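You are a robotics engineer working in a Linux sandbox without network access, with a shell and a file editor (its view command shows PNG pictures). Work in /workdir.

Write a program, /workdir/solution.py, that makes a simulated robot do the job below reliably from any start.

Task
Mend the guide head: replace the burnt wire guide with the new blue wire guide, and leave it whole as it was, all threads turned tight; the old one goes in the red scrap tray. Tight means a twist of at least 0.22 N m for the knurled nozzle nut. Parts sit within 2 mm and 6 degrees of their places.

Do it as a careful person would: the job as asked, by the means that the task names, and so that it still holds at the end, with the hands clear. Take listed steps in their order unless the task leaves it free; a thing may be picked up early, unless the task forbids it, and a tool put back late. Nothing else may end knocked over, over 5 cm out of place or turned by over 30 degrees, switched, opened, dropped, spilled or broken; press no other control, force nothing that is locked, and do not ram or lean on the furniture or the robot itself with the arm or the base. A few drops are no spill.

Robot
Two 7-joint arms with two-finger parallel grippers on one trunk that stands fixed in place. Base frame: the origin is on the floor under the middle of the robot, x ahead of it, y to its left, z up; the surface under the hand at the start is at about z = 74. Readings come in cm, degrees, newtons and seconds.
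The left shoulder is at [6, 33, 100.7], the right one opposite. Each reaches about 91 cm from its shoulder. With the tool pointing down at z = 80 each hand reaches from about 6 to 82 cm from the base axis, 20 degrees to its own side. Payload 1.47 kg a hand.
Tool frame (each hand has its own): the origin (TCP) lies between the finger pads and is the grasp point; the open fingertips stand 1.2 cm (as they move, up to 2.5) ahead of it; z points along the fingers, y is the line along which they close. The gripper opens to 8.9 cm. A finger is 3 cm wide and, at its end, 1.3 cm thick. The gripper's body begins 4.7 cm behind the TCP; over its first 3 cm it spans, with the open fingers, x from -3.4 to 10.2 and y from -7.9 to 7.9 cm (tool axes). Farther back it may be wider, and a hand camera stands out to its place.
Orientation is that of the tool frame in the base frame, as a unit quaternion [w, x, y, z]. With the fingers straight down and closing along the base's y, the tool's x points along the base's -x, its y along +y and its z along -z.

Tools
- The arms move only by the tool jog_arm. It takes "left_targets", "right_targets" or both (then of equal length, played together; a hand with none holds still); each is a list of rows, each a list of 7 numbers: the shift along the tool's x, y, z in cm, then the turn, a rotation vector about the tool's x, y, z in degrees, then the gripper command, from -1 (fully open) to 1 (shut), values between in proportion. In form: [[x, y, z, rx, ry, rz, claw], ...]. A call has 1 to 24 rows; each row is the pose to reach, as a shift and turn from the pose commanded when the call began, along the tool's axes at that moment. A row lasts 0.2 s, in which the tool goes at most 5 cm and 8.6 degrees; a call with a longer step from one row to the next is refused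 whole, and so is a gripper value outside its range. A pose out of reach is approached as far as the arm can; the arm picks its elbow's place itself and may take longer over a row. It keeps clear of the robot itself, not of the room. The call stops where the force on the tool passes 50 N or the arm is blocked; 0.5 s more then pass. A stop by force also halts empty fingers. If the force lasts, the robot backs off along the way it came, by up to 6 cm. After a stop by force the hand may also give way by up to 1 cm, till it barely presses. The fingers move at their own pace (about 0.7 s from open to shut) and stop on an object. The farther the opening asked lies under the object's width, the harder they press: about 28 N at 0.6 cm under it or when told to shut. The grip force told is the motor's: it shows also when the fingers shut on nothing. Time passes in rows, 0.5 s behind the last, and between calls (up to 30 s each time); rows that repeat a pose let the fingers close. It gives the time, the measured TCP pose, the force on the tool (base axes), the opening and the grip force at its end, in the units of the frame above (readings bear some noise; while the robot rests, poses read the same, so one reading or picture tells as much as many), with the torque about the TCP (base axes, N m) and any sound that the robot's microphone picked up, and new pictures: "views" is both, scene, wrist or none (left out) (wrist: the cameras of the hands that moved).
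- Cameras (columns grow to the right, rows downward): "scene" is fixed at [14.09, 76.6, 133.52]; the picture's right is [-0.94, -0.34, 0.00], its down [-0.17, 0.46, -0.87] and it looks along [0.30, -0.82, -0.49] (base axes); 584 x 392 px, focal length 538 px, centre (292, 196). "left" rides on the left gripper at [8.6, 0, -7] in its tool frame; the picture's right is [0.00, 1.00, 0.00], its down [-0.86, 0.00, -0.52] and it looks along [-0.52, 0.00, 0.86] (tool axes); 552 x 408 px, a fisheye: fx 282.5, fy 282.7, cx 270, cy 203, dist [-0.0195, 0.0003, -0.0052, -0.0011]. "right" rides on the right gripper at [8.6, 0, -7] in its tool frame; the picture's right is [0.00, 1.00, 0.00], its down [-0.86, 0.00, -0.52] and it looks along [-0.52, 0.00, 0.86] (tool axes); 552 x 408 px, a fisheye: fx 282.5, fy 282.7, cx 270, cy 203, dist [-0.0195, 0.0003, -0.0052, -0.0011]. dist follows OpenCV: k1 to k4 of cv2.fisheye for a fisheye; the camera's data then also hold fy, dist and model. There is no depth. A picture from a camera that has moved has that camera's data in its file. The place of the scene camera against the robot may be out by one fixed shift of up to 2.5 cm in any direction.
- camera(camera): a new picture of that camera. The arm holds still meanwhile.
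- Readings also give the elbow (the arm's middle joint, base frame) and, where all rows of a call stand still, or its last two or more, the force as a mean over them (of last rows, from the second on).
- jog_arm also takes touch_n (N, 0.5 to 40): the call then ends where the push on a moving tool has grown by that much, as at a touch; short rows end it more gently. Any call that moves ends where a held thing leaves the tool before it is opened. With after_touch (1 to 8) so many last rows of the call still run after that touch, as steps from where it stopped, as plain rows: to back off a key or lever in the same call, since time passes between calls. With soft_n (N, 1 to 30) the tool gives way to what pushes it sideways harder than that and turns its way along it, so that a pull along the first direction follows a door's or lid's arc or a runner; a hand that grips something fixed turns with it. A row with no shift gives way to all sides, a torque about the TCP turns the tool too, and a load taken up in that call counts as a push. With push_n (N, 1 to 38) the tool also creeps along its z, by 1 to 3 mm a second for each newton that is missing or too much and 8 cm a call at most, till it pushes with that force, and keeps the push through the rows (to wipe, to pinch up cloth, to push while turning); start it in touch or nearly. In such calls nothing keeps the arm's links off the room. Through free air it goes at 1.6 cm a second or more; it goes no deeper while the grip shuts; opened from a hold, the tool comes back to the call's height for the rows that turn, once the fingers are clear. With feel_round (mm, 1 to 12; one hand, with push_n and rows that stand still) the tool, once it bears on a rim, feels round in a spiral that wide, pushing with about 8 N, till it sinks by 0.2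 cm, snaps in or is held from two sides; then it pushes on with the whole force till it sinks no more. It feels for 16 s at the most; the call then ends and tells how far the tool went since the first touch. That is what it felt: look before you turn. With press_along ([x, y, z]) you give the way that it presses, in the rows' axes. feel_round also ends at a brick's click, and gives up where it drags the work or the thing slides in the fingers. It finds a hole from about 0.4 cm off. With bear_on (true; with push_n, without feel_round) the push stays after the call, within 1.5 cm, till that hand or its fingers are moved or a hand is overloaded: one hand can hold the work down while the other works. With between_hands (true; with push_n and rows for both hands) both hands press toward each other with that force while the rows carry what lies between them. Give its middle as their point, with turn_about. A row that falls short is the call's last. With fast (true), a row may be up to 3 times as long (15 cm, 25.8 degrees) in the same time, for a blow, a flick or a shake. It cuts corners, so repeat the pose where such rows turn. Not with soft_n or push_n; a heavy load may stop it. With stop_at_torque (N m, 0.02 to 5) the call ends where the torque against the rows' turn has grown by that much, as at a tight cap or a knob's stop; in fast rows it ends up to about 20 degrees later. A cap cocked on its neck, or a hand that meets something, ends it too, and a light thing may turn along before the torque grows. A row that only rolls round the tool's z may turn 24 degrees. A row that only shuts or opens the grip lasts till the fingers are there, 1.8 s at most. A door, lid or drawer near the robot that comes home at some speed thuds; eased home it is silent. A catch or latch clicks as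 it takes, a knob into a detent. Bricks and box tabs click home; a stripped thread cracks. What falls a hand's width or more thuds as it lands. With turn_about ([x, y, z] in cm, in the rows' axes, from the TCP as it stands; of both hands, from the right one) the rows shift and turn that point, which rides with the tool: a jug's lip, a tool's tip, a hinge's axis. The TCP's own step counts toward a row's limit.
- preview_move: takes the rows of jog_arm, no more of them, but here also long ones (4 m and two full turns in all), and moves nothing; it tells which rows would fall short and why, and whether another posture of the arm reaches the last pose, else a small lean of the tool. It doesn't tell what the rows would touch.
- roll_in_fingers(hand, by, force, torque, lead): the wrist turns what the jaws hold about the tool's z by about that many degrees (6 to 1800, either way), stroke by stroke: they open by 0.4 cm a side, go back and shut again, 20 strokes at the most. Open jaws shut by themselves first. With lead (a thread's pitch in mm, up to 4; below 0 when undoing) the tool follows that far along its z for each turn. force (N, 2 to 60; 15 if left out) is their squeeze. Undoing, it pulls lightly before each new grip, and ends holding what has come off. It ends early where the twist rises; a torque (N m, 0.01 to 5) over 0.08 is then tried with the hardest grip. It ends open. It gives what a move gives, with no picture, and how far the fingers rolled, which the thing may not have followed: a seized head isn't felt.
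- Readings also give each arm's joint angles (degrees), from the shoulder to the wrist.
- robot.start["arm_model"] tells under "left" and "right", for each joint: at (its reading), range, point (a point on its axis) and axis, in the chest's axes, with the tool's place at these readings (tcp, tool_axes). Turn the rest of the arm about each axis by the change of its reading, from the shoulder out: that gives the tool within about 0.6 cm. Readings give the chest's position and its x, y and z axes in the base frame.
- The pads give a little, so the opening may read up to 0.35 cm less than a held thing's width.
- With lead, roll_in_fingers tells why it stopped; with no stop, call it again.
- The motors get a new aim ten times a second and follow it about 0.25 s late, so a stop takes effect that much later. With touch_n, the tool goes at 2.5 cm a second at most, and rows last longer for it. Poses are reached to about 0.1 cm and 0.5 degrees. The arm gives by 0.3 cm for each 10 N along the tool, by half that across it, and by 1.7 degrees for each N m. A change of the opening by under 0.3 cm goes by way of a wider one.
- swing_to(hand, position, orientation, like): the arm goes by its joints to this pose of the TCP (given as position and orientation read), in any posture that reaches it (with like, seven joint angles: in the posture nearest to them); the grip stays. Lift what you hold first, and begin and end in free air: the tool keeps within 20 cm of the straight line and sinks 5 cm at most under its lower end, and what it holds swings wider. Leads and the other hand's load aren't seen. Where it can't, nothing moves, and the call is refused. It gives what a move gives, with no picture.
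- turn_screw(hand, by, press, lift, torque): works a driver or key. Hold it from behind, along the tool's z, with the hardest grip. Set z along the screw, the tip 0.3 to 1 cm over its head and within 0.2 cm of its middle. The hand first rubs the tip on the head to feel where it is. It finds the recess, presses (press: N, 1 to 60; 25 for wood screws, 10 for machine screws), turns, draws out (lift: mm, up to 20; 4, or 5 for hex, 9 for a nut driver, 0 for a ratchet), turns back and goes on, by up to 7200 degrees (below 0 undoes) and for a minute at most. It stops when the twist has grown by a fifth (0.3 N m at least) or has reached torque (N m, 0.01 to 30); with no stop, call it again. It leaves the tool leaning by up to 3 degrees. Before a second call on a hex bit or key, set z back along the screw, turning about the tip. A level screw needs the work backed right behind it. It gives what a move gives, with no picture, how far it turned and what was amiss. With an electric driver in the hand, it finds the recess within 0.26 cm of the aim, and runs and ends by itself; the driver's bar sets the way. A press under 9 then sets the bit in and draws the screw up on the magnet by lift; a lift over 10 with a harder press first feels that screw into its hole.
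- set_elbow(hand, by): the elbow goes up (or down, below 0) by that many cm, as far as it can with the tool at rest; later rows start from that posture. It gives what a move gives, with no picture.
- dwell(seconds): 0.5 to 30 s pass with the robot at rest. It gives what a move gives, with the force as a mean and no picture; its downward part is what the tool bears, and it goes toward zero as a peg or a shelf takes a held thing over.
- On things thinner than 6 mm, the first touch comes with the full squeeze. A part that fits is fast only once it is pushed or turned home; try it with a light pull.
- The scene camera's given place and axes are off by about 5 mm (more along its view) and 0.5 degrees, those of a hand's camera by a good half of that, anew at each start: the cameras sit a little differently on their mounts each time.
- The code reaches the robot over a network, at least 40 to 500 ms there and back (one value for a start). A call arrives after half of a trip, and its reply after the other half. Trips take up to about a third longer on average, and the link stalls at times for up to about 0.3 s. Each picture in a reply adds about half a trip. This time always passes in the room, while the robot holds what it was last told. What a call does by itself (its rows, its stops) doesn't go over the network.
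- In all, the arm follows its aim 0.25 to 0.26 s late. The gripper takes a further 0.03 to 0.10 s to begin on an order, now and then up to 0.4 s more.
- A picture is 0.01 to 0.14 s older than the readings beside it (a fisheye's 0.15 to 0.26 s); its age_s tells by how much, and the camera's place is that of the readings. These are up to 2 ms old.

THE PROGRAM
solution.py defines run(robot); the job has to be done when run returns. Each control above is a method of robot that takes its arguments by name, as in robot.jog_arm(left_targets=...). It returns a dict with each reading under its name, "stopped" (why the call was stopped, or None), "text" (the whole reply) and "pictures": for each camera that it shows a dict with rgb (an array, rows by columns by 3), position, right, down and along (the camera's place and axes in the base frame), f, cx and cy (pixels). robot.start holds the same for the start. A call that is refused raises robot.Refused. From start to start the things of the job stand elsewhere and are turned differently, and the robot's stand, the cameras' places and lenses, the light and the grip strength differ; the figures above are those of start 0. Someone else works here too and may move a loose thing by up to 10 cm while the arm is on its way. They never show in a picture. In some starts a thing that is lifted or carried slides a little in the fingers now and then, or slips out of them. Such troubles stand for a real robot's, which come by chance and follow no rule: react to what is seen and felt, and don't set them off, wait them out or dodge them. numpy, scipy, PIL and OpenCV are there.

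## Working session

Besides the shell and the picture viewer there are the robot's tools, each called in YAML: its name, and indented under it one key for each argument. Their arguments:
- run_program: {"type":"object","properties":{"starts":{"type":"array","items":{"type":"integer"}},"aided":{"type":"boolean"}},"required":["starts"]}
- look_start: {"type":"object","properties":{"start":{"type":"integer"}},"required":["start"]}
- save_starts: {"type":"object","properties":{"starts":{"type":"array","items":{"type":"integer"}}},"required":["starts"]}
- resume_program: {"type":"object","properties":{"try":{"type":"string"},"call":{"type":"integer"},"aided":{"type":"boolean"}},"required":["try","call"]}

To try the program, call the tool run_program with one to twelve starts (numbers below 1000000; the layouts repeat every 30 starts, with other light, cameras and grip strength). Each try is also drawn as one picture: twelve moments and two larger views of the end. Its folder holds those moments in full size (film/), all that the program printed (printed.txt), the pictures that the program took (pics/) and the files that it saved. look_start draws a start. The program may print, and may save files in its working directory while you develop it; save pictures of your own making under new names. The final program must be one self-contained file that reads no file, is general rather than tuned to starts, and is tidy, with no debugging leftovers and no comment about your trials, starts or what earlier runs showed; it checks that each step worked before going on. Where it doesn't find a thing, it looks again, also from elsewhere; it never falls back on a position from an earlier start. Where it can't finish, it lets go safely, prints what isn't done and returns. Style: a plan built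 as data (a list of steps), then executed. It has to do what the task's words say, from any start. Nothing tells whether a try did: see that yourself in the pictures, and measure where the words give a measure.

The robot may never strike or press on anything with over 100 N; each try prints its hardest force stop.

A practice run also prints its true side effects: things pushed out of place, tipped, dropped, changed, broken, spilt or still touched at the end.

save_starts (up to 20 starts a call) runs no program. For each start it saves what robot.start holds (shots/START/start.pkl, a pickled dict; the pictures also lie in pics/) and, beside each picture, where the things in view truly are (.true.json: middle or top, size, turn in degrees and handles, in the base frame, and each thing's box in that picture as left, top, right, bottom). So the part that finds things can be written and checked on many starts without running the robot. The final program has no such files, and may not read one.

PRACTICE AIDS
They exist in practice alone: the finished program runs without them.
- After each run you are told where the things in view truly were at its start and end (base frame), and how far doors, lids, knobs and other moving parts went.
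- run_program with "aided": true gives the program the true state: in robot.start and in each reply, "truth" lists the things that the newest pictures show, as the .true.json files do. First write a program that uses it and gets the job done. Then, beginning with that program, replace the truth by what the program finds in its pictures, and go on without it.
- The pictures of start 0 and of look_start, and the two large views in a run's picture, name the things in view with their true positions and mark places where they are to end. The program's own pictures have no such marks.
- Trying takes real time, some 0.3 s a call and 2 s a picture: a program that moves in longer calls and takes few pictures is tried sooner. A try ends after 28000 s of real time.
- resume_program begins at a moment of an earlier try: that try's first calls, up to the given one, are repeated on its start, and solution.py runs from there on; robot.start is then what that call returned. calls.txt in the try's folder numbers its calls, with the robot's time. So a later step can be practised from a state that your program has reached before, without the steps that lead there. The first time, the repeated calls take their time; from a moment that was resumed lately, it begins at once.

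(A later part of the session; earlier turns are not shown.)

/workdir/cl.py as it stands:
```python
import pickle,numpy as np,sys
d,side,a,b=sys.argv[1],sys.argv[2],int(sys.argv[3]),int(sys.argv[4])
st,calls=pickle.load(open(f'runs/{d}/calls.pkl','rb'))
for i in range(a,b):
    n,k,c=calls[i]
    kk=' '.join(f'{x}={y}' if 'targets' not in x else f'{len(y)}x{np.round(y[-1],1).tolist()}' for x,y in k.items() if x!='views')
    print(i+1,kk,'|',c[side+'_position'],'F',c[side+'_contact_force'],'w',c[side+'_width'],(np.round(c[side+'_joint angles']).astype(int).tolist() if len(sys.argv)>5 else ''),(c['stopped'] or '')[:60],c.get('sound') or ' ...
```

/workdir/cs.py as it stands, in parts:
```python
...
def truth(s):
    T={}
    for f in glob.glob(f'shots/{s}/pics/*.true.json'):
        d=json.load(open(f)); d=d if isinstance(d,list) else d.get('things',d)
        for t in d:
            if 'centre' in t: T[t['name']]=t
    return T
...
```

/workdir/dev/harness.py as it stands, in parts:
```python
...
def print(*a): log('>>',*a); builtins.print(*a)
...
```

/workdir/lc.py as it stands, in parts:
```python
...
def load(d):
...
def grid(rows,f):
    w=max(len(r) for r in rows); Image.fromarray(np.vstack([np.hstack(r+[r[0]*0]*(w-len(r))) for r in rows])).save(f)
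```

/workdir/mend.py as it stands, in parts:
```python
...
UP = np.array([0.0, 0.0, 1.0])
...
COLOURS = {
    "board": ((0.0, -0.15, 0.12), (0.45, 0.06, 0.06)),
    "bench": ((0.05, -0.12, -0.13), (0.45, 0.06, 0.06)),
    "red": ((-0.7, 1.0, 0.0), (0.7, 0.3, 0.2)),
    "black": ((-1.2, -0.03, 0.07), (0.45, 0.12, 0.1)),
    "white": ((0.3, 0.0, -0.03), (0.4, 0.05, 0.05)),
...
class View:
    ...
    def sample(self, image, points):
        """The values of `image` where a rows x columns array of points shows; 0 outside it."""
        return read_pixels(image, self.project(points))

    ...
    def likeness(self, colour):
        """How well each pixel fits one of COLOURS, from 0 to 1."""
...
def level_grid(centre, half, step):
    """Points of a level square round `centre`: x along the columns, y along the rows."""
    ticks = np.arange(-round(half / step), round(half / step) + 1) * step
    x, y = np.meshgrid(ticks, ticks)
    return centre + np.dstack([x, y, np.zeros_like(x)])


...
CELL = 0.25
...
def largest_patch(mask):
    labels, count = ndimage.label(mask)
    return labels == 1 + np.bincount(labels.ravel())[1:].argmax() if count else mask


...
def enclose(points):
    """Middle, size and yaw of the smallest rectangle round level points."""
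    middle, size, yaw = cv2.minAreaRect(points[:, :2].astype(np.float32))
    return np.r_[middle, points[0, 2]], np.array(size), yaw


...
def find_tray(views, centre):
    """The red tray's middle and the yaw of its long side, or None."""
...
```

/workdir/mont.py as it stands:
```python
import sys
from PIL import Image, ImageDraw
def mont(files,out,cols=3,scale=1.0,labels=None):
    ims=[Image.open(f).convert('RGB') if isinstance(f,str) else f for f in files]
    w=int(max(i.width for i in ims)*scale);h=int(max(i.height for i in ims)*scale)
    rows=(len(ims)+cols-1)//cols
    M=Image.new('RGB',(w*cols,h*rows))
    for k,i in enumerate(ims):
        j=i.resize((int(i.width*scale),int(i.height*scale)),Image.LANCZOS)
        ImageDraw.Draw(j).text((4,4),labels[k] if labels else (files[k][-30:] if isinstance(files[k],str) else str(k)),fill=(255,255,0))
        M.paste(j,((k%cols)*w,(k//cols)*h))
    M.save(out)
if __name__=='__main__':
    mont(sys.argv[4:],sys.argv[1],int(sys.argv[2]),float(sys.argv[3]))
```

```bash
cd /workdir && sed -n '/DROP 310/,/fit right blue/p' runs/028_start11/out.txt | cut -c1-170;  sed -n '/DROP 281/,/fit left blue/p' runs/028_start27/out.txt | cut -c1-170
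```

```text
   DROP 310 burnt wire guide row 11 of 18 [34.26 -6.65 88.55]
>> scrap burnt wire guide: the part left the fingers
[312] t 580.00 recover right 
[315] t 585.40 survey right
    spot 0.83 [32.77  7.81 75.04] 0
    [325] head [32.96  8.   75.04] 0.12 moved [0.19 0.18 0.  ] n 32
    tray [34.38 -9.25 75.04] 167.74 [34.4, -9.1, 76.2]
[325] t 604.00 scrap right burnt wire guide
[325] t 604.00 locate right burnt wire guide
    [325] free 40 q 0.39 at [36.82 -7.51 76.68] tilt 129 err [ 0.02 -0.11  0.28] true tilt 78 dt 1.30
    [338] free 25 q 0.39 at [36.82 -7.4  76.45] tilt 78 err [ 0.02 -0.    0.05] true tilt 78 dt 2.12
  [338] take right [36.21 -7.26 78.18] twist 49.04 pitch 0 put 0.00 False open 4.69 cost 40.81
    [344] slide guide 2 1.50 q 0.46 moved [-0.03  0.    0.  ] err [-0.01 -0.    0.05] true tilt 78
    [347] slide guide 2 0.20 q 0.40 moved [ 0.05 -0.04  0.  ] err [ 0.04 -0.04  0.05] true tilt 78
    hold [-0.29  1.36  2.15] w 3.33
    tray None [32.5, -7.0, 85.0]
>> scrap burnt wire guide: the red tray is not in sight
[360] t 671.10 recover right 
  [360] put [33.54 -5.39 77.85] twist 259.00 pitch 0.04
[368] t 688.40 survey right
    spot 0.82 [32.96  7.9  75.04] -2
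    [379] head [32.96  8.02 75.04] 0.12 moved [-0.    0.12  0.  ] n 32
    tray [35.54 -4.02 75.04] 147.26 [35.7, -4.1, 77.3]
[379] t 710.90 scrap right burnt wire guide
[379] t 710.90 locate right burnt wire guide
    [379] free 40 q 0.45 at [32.7  -4.82 76.62] tilt 112 err [ 0.   -0.02 -0.18] true tilt 75 dt 1.20
    [392] free 25 q 0.50 at [32.71 -4.78 76.83] tilt 72 err [0.01 0.02 0.03] true tilt 75 dt 2.33
  [392] take right [33.25 -5.19 78.52] twist 79.37 pitch 0 put 0.00 False open 4.69 cost 40.72
    [398] slide guide 2 1.50 q 0.49 moved [0.   0.01 0.  ] err [0.01 0.03 0.03] true tilt 75
>> scrap burnt wire guide: the fingers touched something beside the burnt wire guide
[400] t 755.20 recover right 
[403] t 760.90 survey right
    spot 0.83 [32.96  7.92 75.04] -2
    [413] head [32.96  8.01 75.04] 0.13 moved [-0.01  0.09  0.  ] n 32
    tray [35.6  -4.57 75.04] 145.01 [35.7, -4.0, 77.2]
[413] t 778.10 scrap right burnt wire guide
[413] t 778.10 locate right burnt wire guide
    [413] free 40 q 0.43 at [32.72 -4.73 76.69] tilt 109 err [ 0.02 -0.03 -0.11] true tilt 79 dt 1.38
    [426] free 25 q 0.49 at [32.71 -4.66 76.88] tilt 76 err [0.01 0.04 0.08] true tilt 79 dt 2.30
[426] t 805.20 fit right blue wire guide
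   DROP 281 burnt wire guide row 1 of 18 [39.6  -4.59 88.7 ]
>> scrap burnt wire guide: the part left the fingers
[283] t 526.50 recover left 
[286] t 531.90 survey left
    spot 0.80 [37.77 -2.21 75.02] 0
    [296] head [37.99 -2.02 75.02] 0.08 moved [0.22 0.19 0.  ] n 31
    tray [ 51.68 -25.21  75.02] 45.00 [51.5, -25.0, 76.2]
[296] t 551.10 scrap left burnt wire guide
[296] t 551.10 locate left burnt wire guide
    [296] free 40 q 0.56 at [ 42.75 -18.35  75.99] tilt 84 err [ 0.05 -0.05 -0.01] true tilt 77 dt 1.21
    [309] free 25 q 0.55 at [ 42.71 -18.29  76.02] tilt 75 err [0.01 0.01 0.02] true tilt 77 dt 1.95
  [309] take left [ 42.7  -18.17  77.88] twist 147.57 pitch 15 put -59.86 True open 2.79 cost 0.99
    [320] slide guide 2 1.50 q 0.75 moved [ 0.   -0.02  0.  ] err [ 0.01 -0.01  0.02] true tilt 77
    [323] slide guide 2 0.20 q 0.47 moved [-0.02  0.03  0.  ] err [-0.    0.02  0.02] true tilt 77
    hold [-0.66  0.    2.46] w 1.93
    tray None [51.5, -25.0, 76.2]
>> scrap burnt wire guide: the red tray is not in sight
[336] t 629.90 recover left 
  [336] put [48.32  7.3  78.08] twist 185.07 pitch -4.88
    [361] free 25 q 0.68 at [49.8   6.6  76.07] tilt 106 err [ 0.   -0.    0.07] true tilt 107 dt 2.52
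[364] t 692.40 survey left
    spot 0.81 [37.99 -2.12 75.02] -2
    [377] head [37.97 -2.   75.02] 0.12 moved [-0.01  0.12  0.  ] n 31
    tray [ 51.66 -25.19  75.02] 45.00 [51.5, -25.0, 76.2]
[377] t 714.80 scrap left burnt wire guide
  [377] take left [50.5   6.26 78.01] twist 184.93 pitch 0 put 0.00 False open 3.60 cost 18.24
    [384] slide guide 2 1.50 q 0.63 moved [0. 0. 0.] err [ 0.   -0.    0.07] true tilt 107
    [389] slide guide 2 0.20 q 0.48 moved [-0.02  0.    0.  ] err [-0.01 -0.    0.07] true tilt 107
    hold [-2.17  0.    1.53] w 1.91
    tray [ 51.04 -24.44  75.02] 45.00 [51.5, -25.0, 76.2]
  [400] put [ 51.96 -25.51  79.27] twist 184.97 pitch -10.00
[407] t 768.20 fit left blue wire guide
```

```bash
cd /workdir && cat > t13.py <<'E'
from lc import *
r=load('028_start27'); print([i for i in r.ids if 320<i<402])
ims=[]
for n in [i for i in r.ids if 324<i<337]+[i for i in r.ids if 390<i<402]:
    v=r.view(n); ims.append(v.rgb.astype(np.uint8)); print(n,v.tcp,find_tray([v],r.head.foot))
grid([ims],'/tmp/o.png')
E
python3 t13.py; python3 cl.py 028_start27 left 326 337 | cut -c1-200
```

```text
[323, 336, 353, 357, 361, 369, 371, 373, 375, 377, 384, 389, 400]
336 [ 51.18 -24.59  88.21] None
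400 [ 52.   -25.45  88.29] [array([ 51.04, -24.44,  75.02]), np.float64(45.0)]
327 2x[-0.1, -0.1, -0.1, -0.0, 0.4, -0.0, 0.4] | [42.75, -18.2, 77.93] F [-0.2, -0.6, -0.1] w 2.79   
328 2x[-0.0, 0.1, 0.1, 0.2, -0.2, 0.0, 0.4] | [42.69, -18.14, 77.83] F [-0.7, -0.1, 0.7] w 2.79   
329 1x[0.0, 0.0, 0.0, 0.0, 0.0, 0.0, 1.0] | [42.65, -18.15, 77.84] F [-0.9, -0.3, 0.6] w 1.93   
330 2x[0.0, 0.0, 0.0, 0.0, 0.0, 0.0, 1.0] | [42.67, -18.15, 77.84] F [-0.7, 0.1, 0.7] w 1.93   
331 9x[-0.6, -0.0, -2.4, -0.2, -0.0, 0.1, 1.0] touch_n=7 | [42.81, -18.21, 80.32] F [1.0, 0.2, -1.0] w 1.93   
332 4x[-2.1, 0.1, -7.7, -0.3, 0.1, 0.1, 1.0] | [42.55, -17.98, 88.29] F [-0.3, -0.6, -0.6] w 1.93   
333 7x[6.8, -8.2, -1.8, -3.4, 18.9, -40.4, 1.0] | [51.23, -24.6, 88.26] F [0.1, -0.1, -0.8] w 1.93   
334 1x[-0.1, 0.1, -0.0, 0.1, 0.2, 0.3, 1.0] touch_n=4 | [51.01, -24.62, 88.32] F [0.5, -0.6, -0.5] w 1.93   
335 2x[0.1, -0.1, 0.1, 0.1, -0.0, -0.1, 1.0] | [51.18, -24.58, 88.19] F [-0.3, 0.8, -0.9] w 1.93   
336 1x[0.0, 0.0, 0.0, 0.0, 0.0, 0.0, 1.0] | [51.18, -24.59, 88.21] F [-0.7, -0.9, -0.9] w 1.93   
337 2x[-0.1, -0.0, -0.0, 0.0, 0.0, 0.0, 1.0] | [51.18, -24.59, 88.2] F [0.2, 0.0, -0.2] w 1.93   
```

View /tmp/o.png

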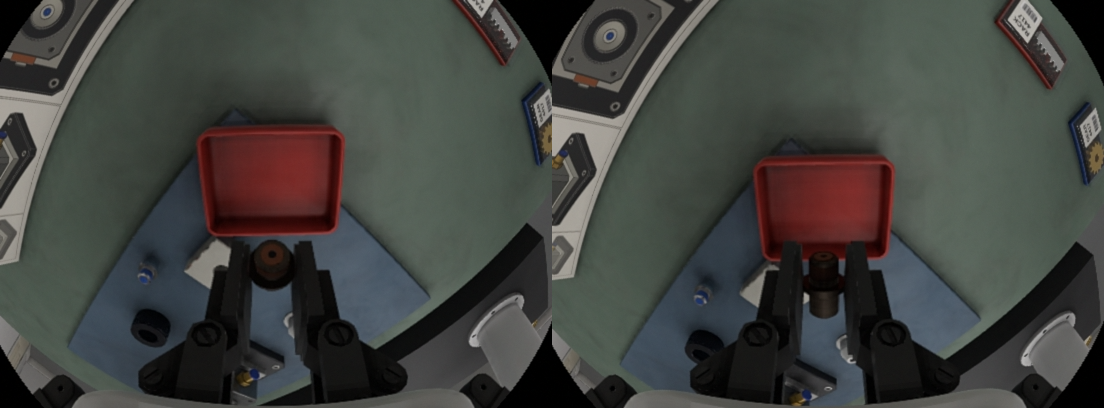

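```bash
cd /workdir && cat > t13.py <<'E'
from lc import *
r=load('028_start27')
ims=[];im2=[]
for n in (336,400):
    v=r.view(n); ims.append(np.dstack([(v.likeness('red')*255).astype(np.uint8)]*3)); b=v.logs-v.board_colour+COLOURS['board'][0]
    print(b[[130,140,160,180,200,220,232],270].round(2))
    g=level_grid(np.array([51.5,-25,75.]),12,.25)
    red=[v.sample(v.likeness('red'),g+z*UP)>0.25 for z in (0,2.4)]
    im2.append(cv2.resize((np.dstack([red[0],red[1],red[1]*0])*255).astype(np.uint8),(552,408),interpolation=0))
grid([ims,im2],'/tmp/o.png')
E
python3 t13.py
```

```text
[[-0.91  1.09 -0.13]
 [-0.57  0.84 -0.06]
 [-0.57  0.95 -0.1 ]
 [-0.63  1.04 -0.09]
 [-0.62  0.9  -0.06]
 [-1.9   1.42 -0.12]
 [-0.95  1.17 -0.11]]
[[-0.18 -0.04 -0.11]
 [-0.43 -0.05 -0.12]
 [-0.95  1.1  -0.14]
 [-0.58  0.94 -0.07]
 [-0.6   1.01 -0.09]
 [-0.58  0.97 -0.1 ]
 [-0.59  0.87 -0.07]]
```

View /tmp/o.png

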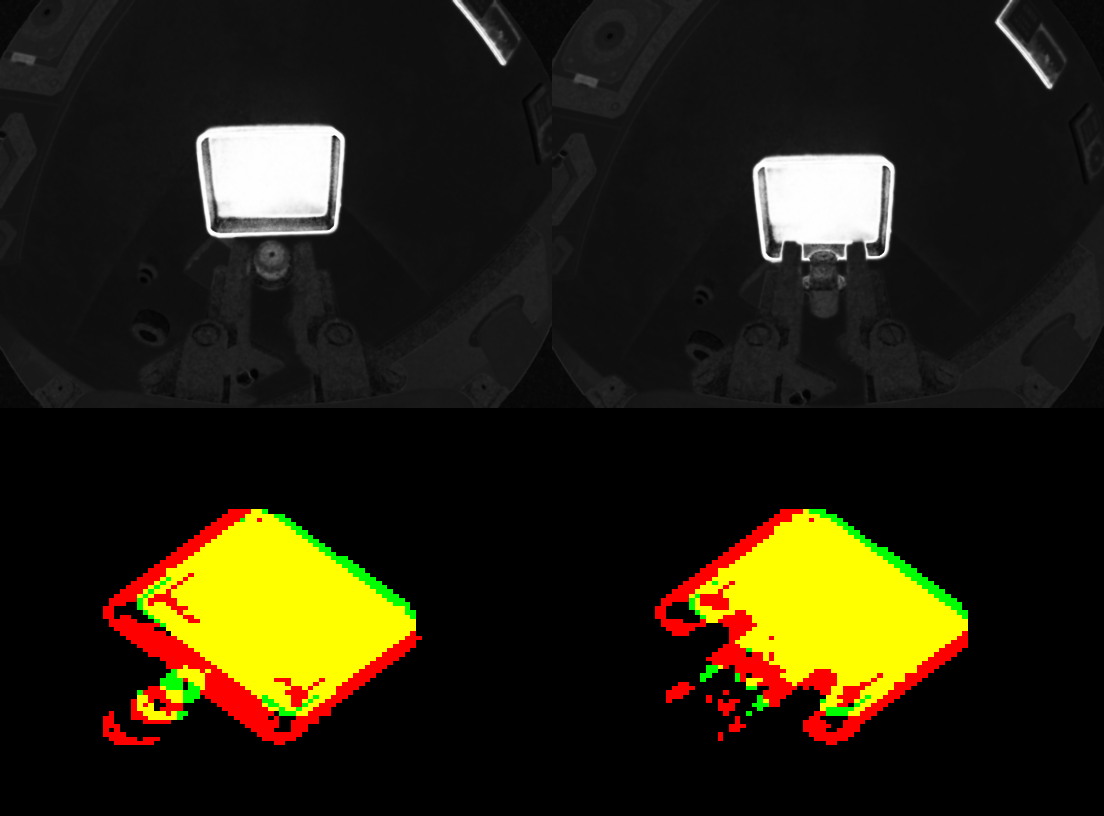

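```bash
cd /workdir && cat > t14.py <<'E'
import os; os.environ['OMP_NUM_THREADS']='1'
from lc import *
import glob
from multiprocessing import Pool
def ft(views, centre, mode):
    grid, found = level_grid(centre, 45, CELL), []
    for view in views:
        f=view.likeness("red") if mode==0 else view.likeness("red")-view.likeness("burnt")
        red = [view.sample(f, grid + z * UP) > 0.25 for z in (0, 2.4)]
        m=ndimage.binary_closing(red[0], iterations=2)& ndimage.binary_closing(red[1], iterations=2)
        if mode==2: m=ndimage.binary_opening(m,iterations=3)
        patch = largest_patch(m)
        if patch.sum() * CELL ** 2 > 40:
            middle, size, yaw = enclose(grid[patch])
            misfit = abs(max(size) - 9.8) + abs(min(size) - 7.8)
            found.append((misfit, middle))
    return min(found, key=lambda entry: entry[0], default=(np.inf,np.zeros(3)))
def one(d):
    try: r=load(d)
    except Exception as e: return []
    out=[]; side=r.arm.side
    sc=[(int(m[1]),m[2]) for m in re.finditer(r'\[(\d+)\] t \S+ (\w+)',r.T)]
    for n in r.ids:
        step=[s for k,s in sc if k<n and s not in('locate',)][-1]; c=r.calls[n-1][2]
        t=r.view(n).truth.get('red') if step=='scrap' and 0.5<c[side+'_width']<3.4 and c[side+'_finger_force']>10 else None
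        if t:
            v=r.view(n); out.append((d,n,[(round(float(m),1),round(float(np.linalg.norm((p-t['centre'])[:2])),1)) for m,p in (ft([v],r.head.foot,k) for k in range(3))]))
    n=[i for i in r.ids][1:5]; V=[r.view(i) for i in n]; t=V[-1].truth.get('red')
    if t: out.append((d,'survey',[(round(float(m),1),round(float(np.linalg.norm((p-t['centre'])[:2])),1)) for m,p in (ft(V,r.head.foot,k) for k in range(3))]))
    return out
D=[d[5:] for d in sorted(glob.glob('runs/0[12]*')) if os.path.exists(d+'/calls.pkl') and os.path.exists(d+'/out.txt') and d[5:8]>='015']
with Pool(2) as P: R=sum(P.map(one,D),[])
for x in R:
    if x[1]!='survey': print(*x)
S=np.array([x[2] for x in R if x[1]=='survey']); print(len(S),np.percentile(S,[50,90,100],axis=0))
E
python3 t14.py
```

```text
016_start1 174 [(0.5, 0.2), (0.1, 0.2), (0.1, 0.2)]
016_start1 180 [(2.1, 0.8), (0.4, 0.1), (0.4, 0.1)]
017_start18 165 [(0.5, 0.1), (0.2, 0.2), (0.2, 0.2)]
017_start20 165 [(1.9, 1.0), (0.2, 0.1), (0.2, 0.1)]
017_start3 204 [(0.6, 0.1), (0.3, 0.1), (1.2, 0.6)]
017_start7 186 [(2.1, 0.8), (0.4, 0.2), (0.4, 0.2)]
019_start16 269 [(2.2, 1.0), (0.1, 0.2), (0.1, 0.2)]
019_start2 286 [(1.8, 0.7), (1.2, 0.6), (1.2, 0.6)]
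021_start0 225 [(1.6, 0.8), (1.0, 0.4), (1.0, 0.4)]
021_start10 268 [(1.1, 0.6), (0.3, 0.1), (0.3, 0.1)]
021_start11 217 [(2.4, 1.0), (0.3, 0.1), (0.3, 0.1)]
021_start12 249 [(1.7, 0.7), (0.4, 0.2), (0.4, 0.2)]
021_start13 225 [(1.9, 1.0), (0.2, 0.1), (0.2, 0.1)]
021_start5 212 [(2.3, 0.8), (0.4, 0.1), (0.4, 0.1)]
021_start6 292 [(0.7, 0.1), (0.4, 0.1), (0.4, 0.1)]
021_start8 302 [(0.7, 0.0), (0.5, 0.0), (0.5, 0.0)]
027_start14 195 [(1.9, 0.7), (0.3, 0.1), (0.3, 0.1)]
027_start19 223 [(0.2, 0.1), (0.2, 0.1), (0.2, 0.1)]
027_start24 276 [(1.9, 1.0), (0.4, 0.2), (0.4, 0.2)]
027_start27 317 [(2.0, 0.9), (0.2, 0.1), (0.1, 0.0)]
027_start5 298 [(2.4, 0.9), (0.5, 0.1), (0.5, 0.1)]
027_start6 206 [(2.1, 0.8), (0.4, 0.1), (0.4, 0.1)]
028_start10 389 [(1.9, 1.0), (1.6, 0.9), (1.4, 0.8)]
028_start27 336 [(4.9, 2.1), (0.3, 0.1), (0.3, 0.1)]
028_start27 400 [(1.7, 0.7), (0.3, 0.1), (0.4, 0.0)]
028_start3 323 [(0.8, 0.1), (1.7, 0.9), (2.5, 1.3)]
028_start8 269 [(0.8, 0.1), (0.4, 0.0), (inf, 35.9)]
43 [[[0.5 0.2]
  [0.2 0.2]
  [0.2 0.2]]

 [[0.7 0.3]
  [0.2 0.2]
  [0.3 0.2]]

 [[1.3 1.4]
  [1.1 1.4]
  [1.1 1.4]]]
```

```bash
cd /workdir && cat > t13.py <<'E'
from lc import *
rows=[]
for d,n in (('028_start8',269),('028_start3',323),('028_start10',389)):
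    r=load(d); v=r.view(n); g=lambda f: np.dstack([(f.clip(0,1)*255).astype(np.uint8)]*3)
    rows.append([v.rgb.astype(np.uint8),g(v.likeness('red')),g(v.likeness('red')-v.likeness('burnt'))])
grid(rows,'/tmp/o.png')
E
python3 t13.py
```

```text
(no output)
```

View /tmp/o.png

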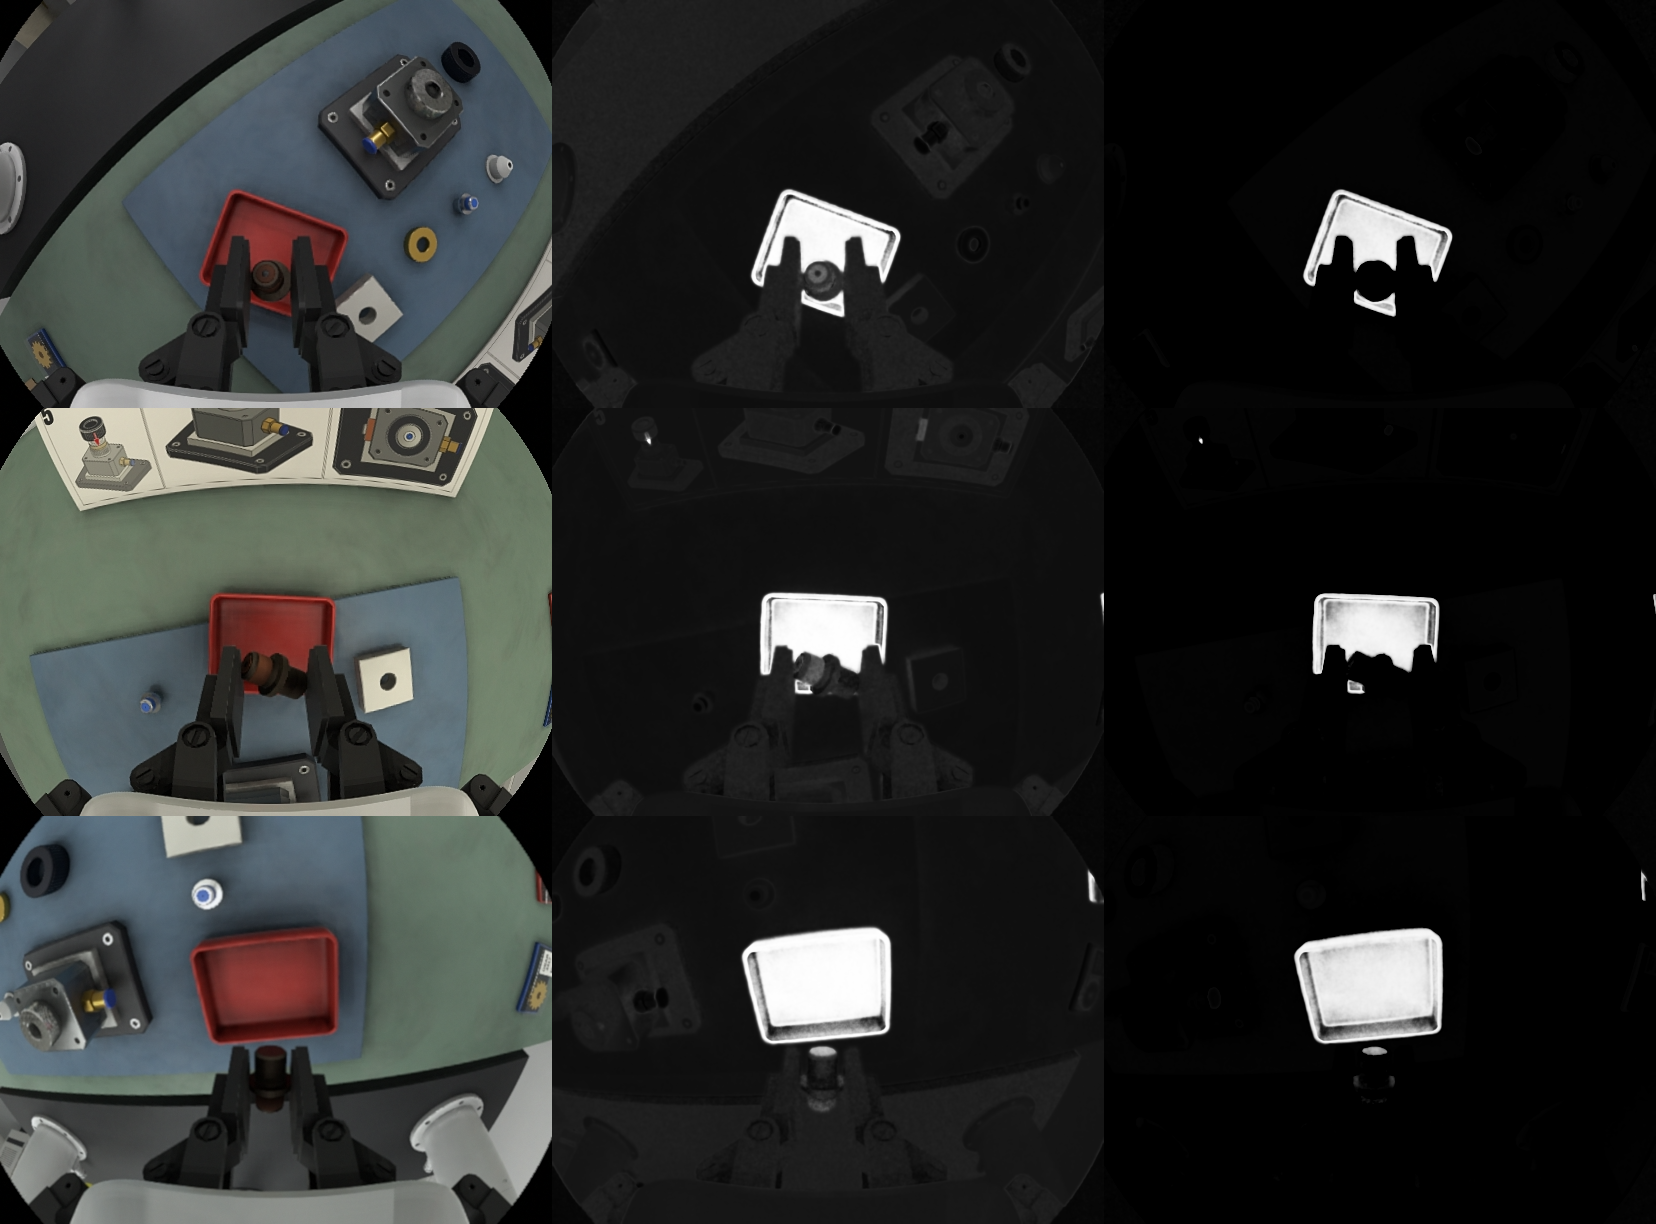

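```bash
cd /workdir && sed -n '/DROP 769/,$p' runs/028_start11/out.txt | grep -v "short\|spot\|tray" | cut -c1-150 | head -90; python3 cl.py 028_start11 left 1016 1026 j | cut -c1-220
```

```text
   DROP 769 nozzle nut row 18 of 24 [36.81  8.4  91.92]
>> fit nozzle nut: the part left the fingers
[771] t 1448.20 recover right 
[774] t 1453.30 survey right
    [784] head [32.95  8.   75.04] 0.13 moved [0.18 0.2  0.  ] n 31
[784] t 1469.60 fit right nozzle nut
[784] t 1469.60 locate right nozzle nut
    [784] free 40 q 0.29 at [36.77  2.74 76.13] tilt 91 err [-27.43 -20.56   0.83] true tilt 180 dt 2.04
    [798] free 25 q 0.34 at [36.76  1.93 75.57] tilt 82 err [-27.44 -21.37   0.27] true tilt 180 dt 3.19
>> fit nozzle nut: the fingers cannot get at the nozzle nut
[798] t 1499.80 recover right 
[800] t 2.90 survey left
    [817] head [32.97  8.01 74.97] 0.05 moved [-0.38  0.01 -0.06] n 60 [ 0.   -0.37  0.   -0.08  0.05  0.21]
[817] t 1542.90 fit left nozzle nut
[817] t 1542.90 locate left nozzle nut
    [817] free 40 q 0.32 at [36.57  3.55 77.12] tilt 80 err [-27.63 -19.75   1.82] true tilt 180 dt 3.24
    [830] free 25 q 0.29 at [36.93  4.58 76.07] tilt 103 err [-27.27 -18.72   0.77] true tilt 180 dt 3.76
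    [830] free 40 q 0.27 at [30.87  2.67 76.  ] tilt 101 err [-33.33 -20.63   0.7 ] true tilt 180 dt 2.40
    [843] free 25 q 0.26 at [30.16  2.71 75.46] tilt 87 err [-34.04 -20.59   0.16] true tilt 180 dt 3.18
    [843] free 40 q 0.27 at [36.27  3.67 79.02] tilt 80 err [-27.93 -19.63   3.72] true tilt 180 dt 1.63
    [856] free 25 q 0.18 at [36.21  2.69 77.7 ] tilt 168 err [-27.99 -20.61   2.4 ] true tilt 180 dt 3.12
    [856] free 40 q 0.32 at [36.68  8.08 76.44] tilt 81 err [-27.52 -15.22   1.14] true tilt 180 dt 1.60
    [868] free 25 q 0.36 at [36.93  7.93 76.1 ] tilt 102 err [-27.27 -15.37   0.8 ] true tilt 180 dt 3.08
>> fit nozzle nut: the fingers cannot get at the nozzle nut
[868] t 1648.20 recover left 
[870] t 1512.20 survey right
    [887] head [32.98  8.02 74.99] 0.06 moved [0.21 0.2  0.02] n 58 [ 0.02 -0.04  0.05  0.02  0.04 -0.03]
[887] t 1692.00 fit right nozzle nut
[887] t 1692.00 locate right nozzle nut
    [887] free 40 q 0.38 at [61.67 22.24 77.49] tilt 6 err [-2.53 -1.06  2.19] true tilt 180 dt 1.65
    [901] free 25 q 0.34 at [63.24 22.91 76.88] tilt 140 err [-0.96 -0.39  1.58] true tilt 180 dt 2.85
>> fit nozzle nut: the fingers cannot get at the nozzle nut
[901] t 1723.50 recover right 
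[902] t 1660.20 survey left
    [919] head [32.97  8.02 75.  ] -0.06 moved [0.19 0.21 0.01] n 60 [ 0.02  0.05 -0.01 -0.08  0.06 -0.08]
[919] t 1763.70 fit left nozzle nut
[919] t 1763.70 locate left nozzle nut
    [919] free 40 q 0.25 at [36.51  3.53 77.18] tilt 81 err [-27.69 -19.77   1.88] true tilt 180 dt 1.76
    [919] free 40 q 0.26 at [30.94  2.64 75.83] tilt 97 err [-33.26 -20.66   0.53] true tilt 180 dt 1.68
    [931] free 25 q 0.25 at [30.12  2.79 75.57] tilt 90 err [-34.08 -20.51   0.27] true tilt 180 dt 2.81
    [931] free 40 q 0.37 at [36.67  8.3  76.57] tilt 79 err [-27.53 -15.     1.27] true tilt 180 dt 1.52
    [944] free 25 q 0.34 at [36.94  7.43 76.18] tilt 78 err [-27.26 -15.87   0.88] true tilt 180 dt 2.81
>> fit nozzle nut: the fingers cannot get at the nozzle nut
[944] t 1816.70 recover left 
[946] t 1733.10 survey right
    [963] head [32.96  8.01 75.05] 0.13 moved [-0.    0.08  0.05] n 59 [ 0.04  0.03 -0.05  0.03  0.08  0.06]
[963] t 1860.70 fit right nozzle nut
[963] t 1860.70 locate right nozzle nut
    [963] free 40 q 0.39 at [61.58 22.21 77.6 ] tilt 5 err [-2.62 -1.09  2.3 ] true tilt 180 dt 1.83
    [977] free 25 q 0.36 at [63.23 22.87 77.03] tilt 139 err [-0.97 -0.43  1.73] true tilt 180 dt 3.33
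>> fit nozzle nut: the fingers cannot get at the nozzle nut
[977] t 1892.70 recover right 
[978] t 1828.50 survey left
    [1007] head [32.96  8.02 75.02] 0.18 moved [ 0.19  0.21 -0.03] n 60 [-0.01  0.   -0.02 -0.   -0.08  0.22]
[1007] t 1956.50 fit left nozzle nut
[1007] t 1956.50 locate left nozzle nut
    [1007] free 40 q 0.20 at [35.9   2.97 75.63] tilt 5 err [-28.3  -20.33   0.33] true tilt 180 dt 1.96
    [1007] free 40 q 0.21 at [15.3  26.26 78.69] tilt 45 err [-48.9    2.96   3.39] true tilt 180 dt 1.76
    [1007] free 40 q 0.25 at [30.91  2.63 75.84] tilt 100 err [-33.29 -20.67   0.54] true tilt 180 dt 1.81
    [1019] free 25 q 0.28 at [30.1   2.69 75.53] tilt 87 err [-34.1  -20.61   0.23] true tilt 180 dt 4.16
    [1019] free 40 q 0.20 at [36.07  3.23 79.09] tilt 98 err [-28.13 -20.07   3.79] true tilt 180 dt 1.93
    [1019] free 40 q 0.26 at [14.15 30.32 76.59] tilt 91 err [-50.05   7.02   1.29] true tilt 180 dt 2.09
    [1056] free 25 q 0.33 at [13.4  31.72 75.48] tilt 96 err [-50.8    8.42   0.18] true tilt 180 dt 3.06
>> fit nozzle nut: the fingers cannot get at the nozzle nut
[1056] t 2031.70 recover left 
[1057] t 1902.90 survey right
    [1082] head [32.97  8.01 75.01] 0.07 moved [ 0.22  0.19 -0.01] n 58 [-0.04 -0.04  0.02  0.02 -0.07 -0.07]
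[1082] t 2080.90 fit right nozzle nut
[1082] t 2080.90 locate right nozzle nut
    [1082] free 40 q 0.29 at [36.76  2.72 76.26] tilt 91 err [-27.44 -20.58   0.96] true tilt 180 dt 1.70
    [1094] free 25 q 0.31 at [36.7   3.55 75.11] tilt 79 err [-27.5  -19.75  -0.19] true tilt 180 dt 2.96
    [1094] free 40 q 0.35 at [61.49 22.07 77.7 ] tilt 10 err [-2.71 -1.23  2.4 ] true tilt 180 dt 1.69
    [1107] free 25 q 0.34 at [63.18 22.87 77.06] tilt 138 err [-1.02 -0.43  1.76] true tilt 180 dt 2.87
>> fit nozzle nut: the fingers cannot get at the nozzle nut
[1107] t 2140.50 recover right 
[1109] t 2041.40 survey left
    [1140] head [32.96  8.01 75.02] 0.20 moved [0.19 0.2  0.01] n 60 [ 0.01 -0.03 -0.01  0.1   0.02  0.04]
[1140] t 2213.10 fit left nozzle nut
[1140] t 2213.10 locate left nozzle nut
    [1140] free 40 q 0.19 at [36.66  2.95 76.15] tilt 83 err [-27.54 -20.35   0.85] true tilt 180 dt 1.80
    [1140] free 40 q 0.29 at [61.16 22.02 77.6 ] tilt 173 err [-3.04 -1.28  2.3 ] true tilt 180 dt 1.67
    [1153] free 25 q 0.24 at [63.45 23.16 77.33] tilt 128 err [-0.75 -0.14  2.03] true tilt 180 dt 2.94
    [1153] free 40 q 0.21 at [35.17  2.67 79.13] tilt 103 err [-29.03 -20.63   3.83] true tilt 180 dt 1.57
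    [1153] free 40 q 0.17 at [30.56  1.68 76.82] tilt 85 err [-33.64 -21.62   1.52] true tilt 180 dt 1.64
    [1153] free 40 q 0.19 at [14.79 26.75 78.18] tilt 131 err [-49.41   3.45   2.88] true tilt 180 dt 1.59
    [1153] free 40 q 0.25 at [12.92 30.21 74.25] tilt 135 err [-51.28   6.91  -1.05] true tilt 180 dt 1.62
    [1164] free 40 q 0.31 at [39.51 -1.36 75.29] tilt 130 err [-24.69 -24.66  -0.01] true tilt 180 dt 1.84
    [1177] free 25 q 0.19 at [39.45 -0.85 75.67] tilt 123 err [-24.75 -24.15   0.37] true tilt 180 dt 3.17
    [1177] free 40 q 0.28 at [13.05 28.8  75.1 ] tilt 131 err [-51.15   5.5   -0.2 ] true tilt 180 dt 1.76
    [1195] free 25 q 0.17 at [12.74 29.87 76.03] tilt 92 err [-51.46   6.57   0.73] true tilt 180 dt 3.03
1017 17x[-0.0, -0.0, 0.0, 0.1, 0.1, -120.0, -1.0] | [30.93, 2.59, 89.47] F [1.1, -0.1, 0.5] w 8.87 [33, -9, 17, 139, 3, 50, 108]  
1018 10x[0.0, -0.0, 4.6, 0.0, -0.3, 0.1, -1.0] touch_n=4 | [30.91, 2.66, 84.84] F [-0.3, 0.1, 0.2] w 8.87 [33, -4, 18, 143, 2, 41, 109]  
1019 1x[0.0, 0.0, 0.0, 0.0, 0.0, 0.0, -1.0] | [30.9, 2.67, 84.86] F [-0.6, 0.1, -0.1] w 8.87 [33, -4, 18, 143, 2, 41, 109]  
1020 9x[0.0, 0.0, -2.5, 0.0, 0.0, 0.0, -1.0] touch_n=7 | [30.91, 2.71, 87.29] F [0.4, 0.1, -0.1] w 8.87 [33, -7, 18, 141, 3, 46, 108]  
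1021 7x[0.0, 0.0, -17.3, 0.0, 0.0, 0.0, -1.0] | [30.87, 2.56, 104.59] F [0.3, -0.9, -0.3] w 8.87 [36, -17, 12, 121, 4, 76, 107]  
1022 12x[15.3, -28.5, 0.0, 0.1, -0.2, -32.4, -1.0] | [15.91, 27.72, 104.63] F [0.1, 0.1, 0.2] w 8.87 [28, -77, 0, 151, 0, 106, 117]  
1023 7x[2.5, -1.8, 0.0, -0.1, 0.2, -3.4, -1.0] touch_n=4 | [15.91, 27.72, 104.63] F [0.7, -1.2, 0.2] w 8.87 [28, -76, 0, 151, 0, 106, 117]  
1024 1x[0.0, 0.0, 0.0, 0.0, 0.0, 0.0, -1.0] | [15.91, 27.72, 104.63] F [-1.2, 0.1, -0.4] w 8.87 [28, -76, 0, 151, 0, 106, 117]  
1025 2x[0.0, 0.0, 0.0, -0.1, -0.0, 0.0, -1.0] | [15.91, 27.72, 104.63] F [-0.6, -1.2, -0.2] w 8.87 [28, -76, 0, 151, 0, 106, 117]  
1026 16x[2.5, -1.8, -0.0, 0.0, 0.1, 116.6, -1.0] | [15.91, 27.72, 104.63] F [-0.6, 0.3, -0.1] w 8.87 [28, -76, 0, 151, 0, 106, 117]  
```

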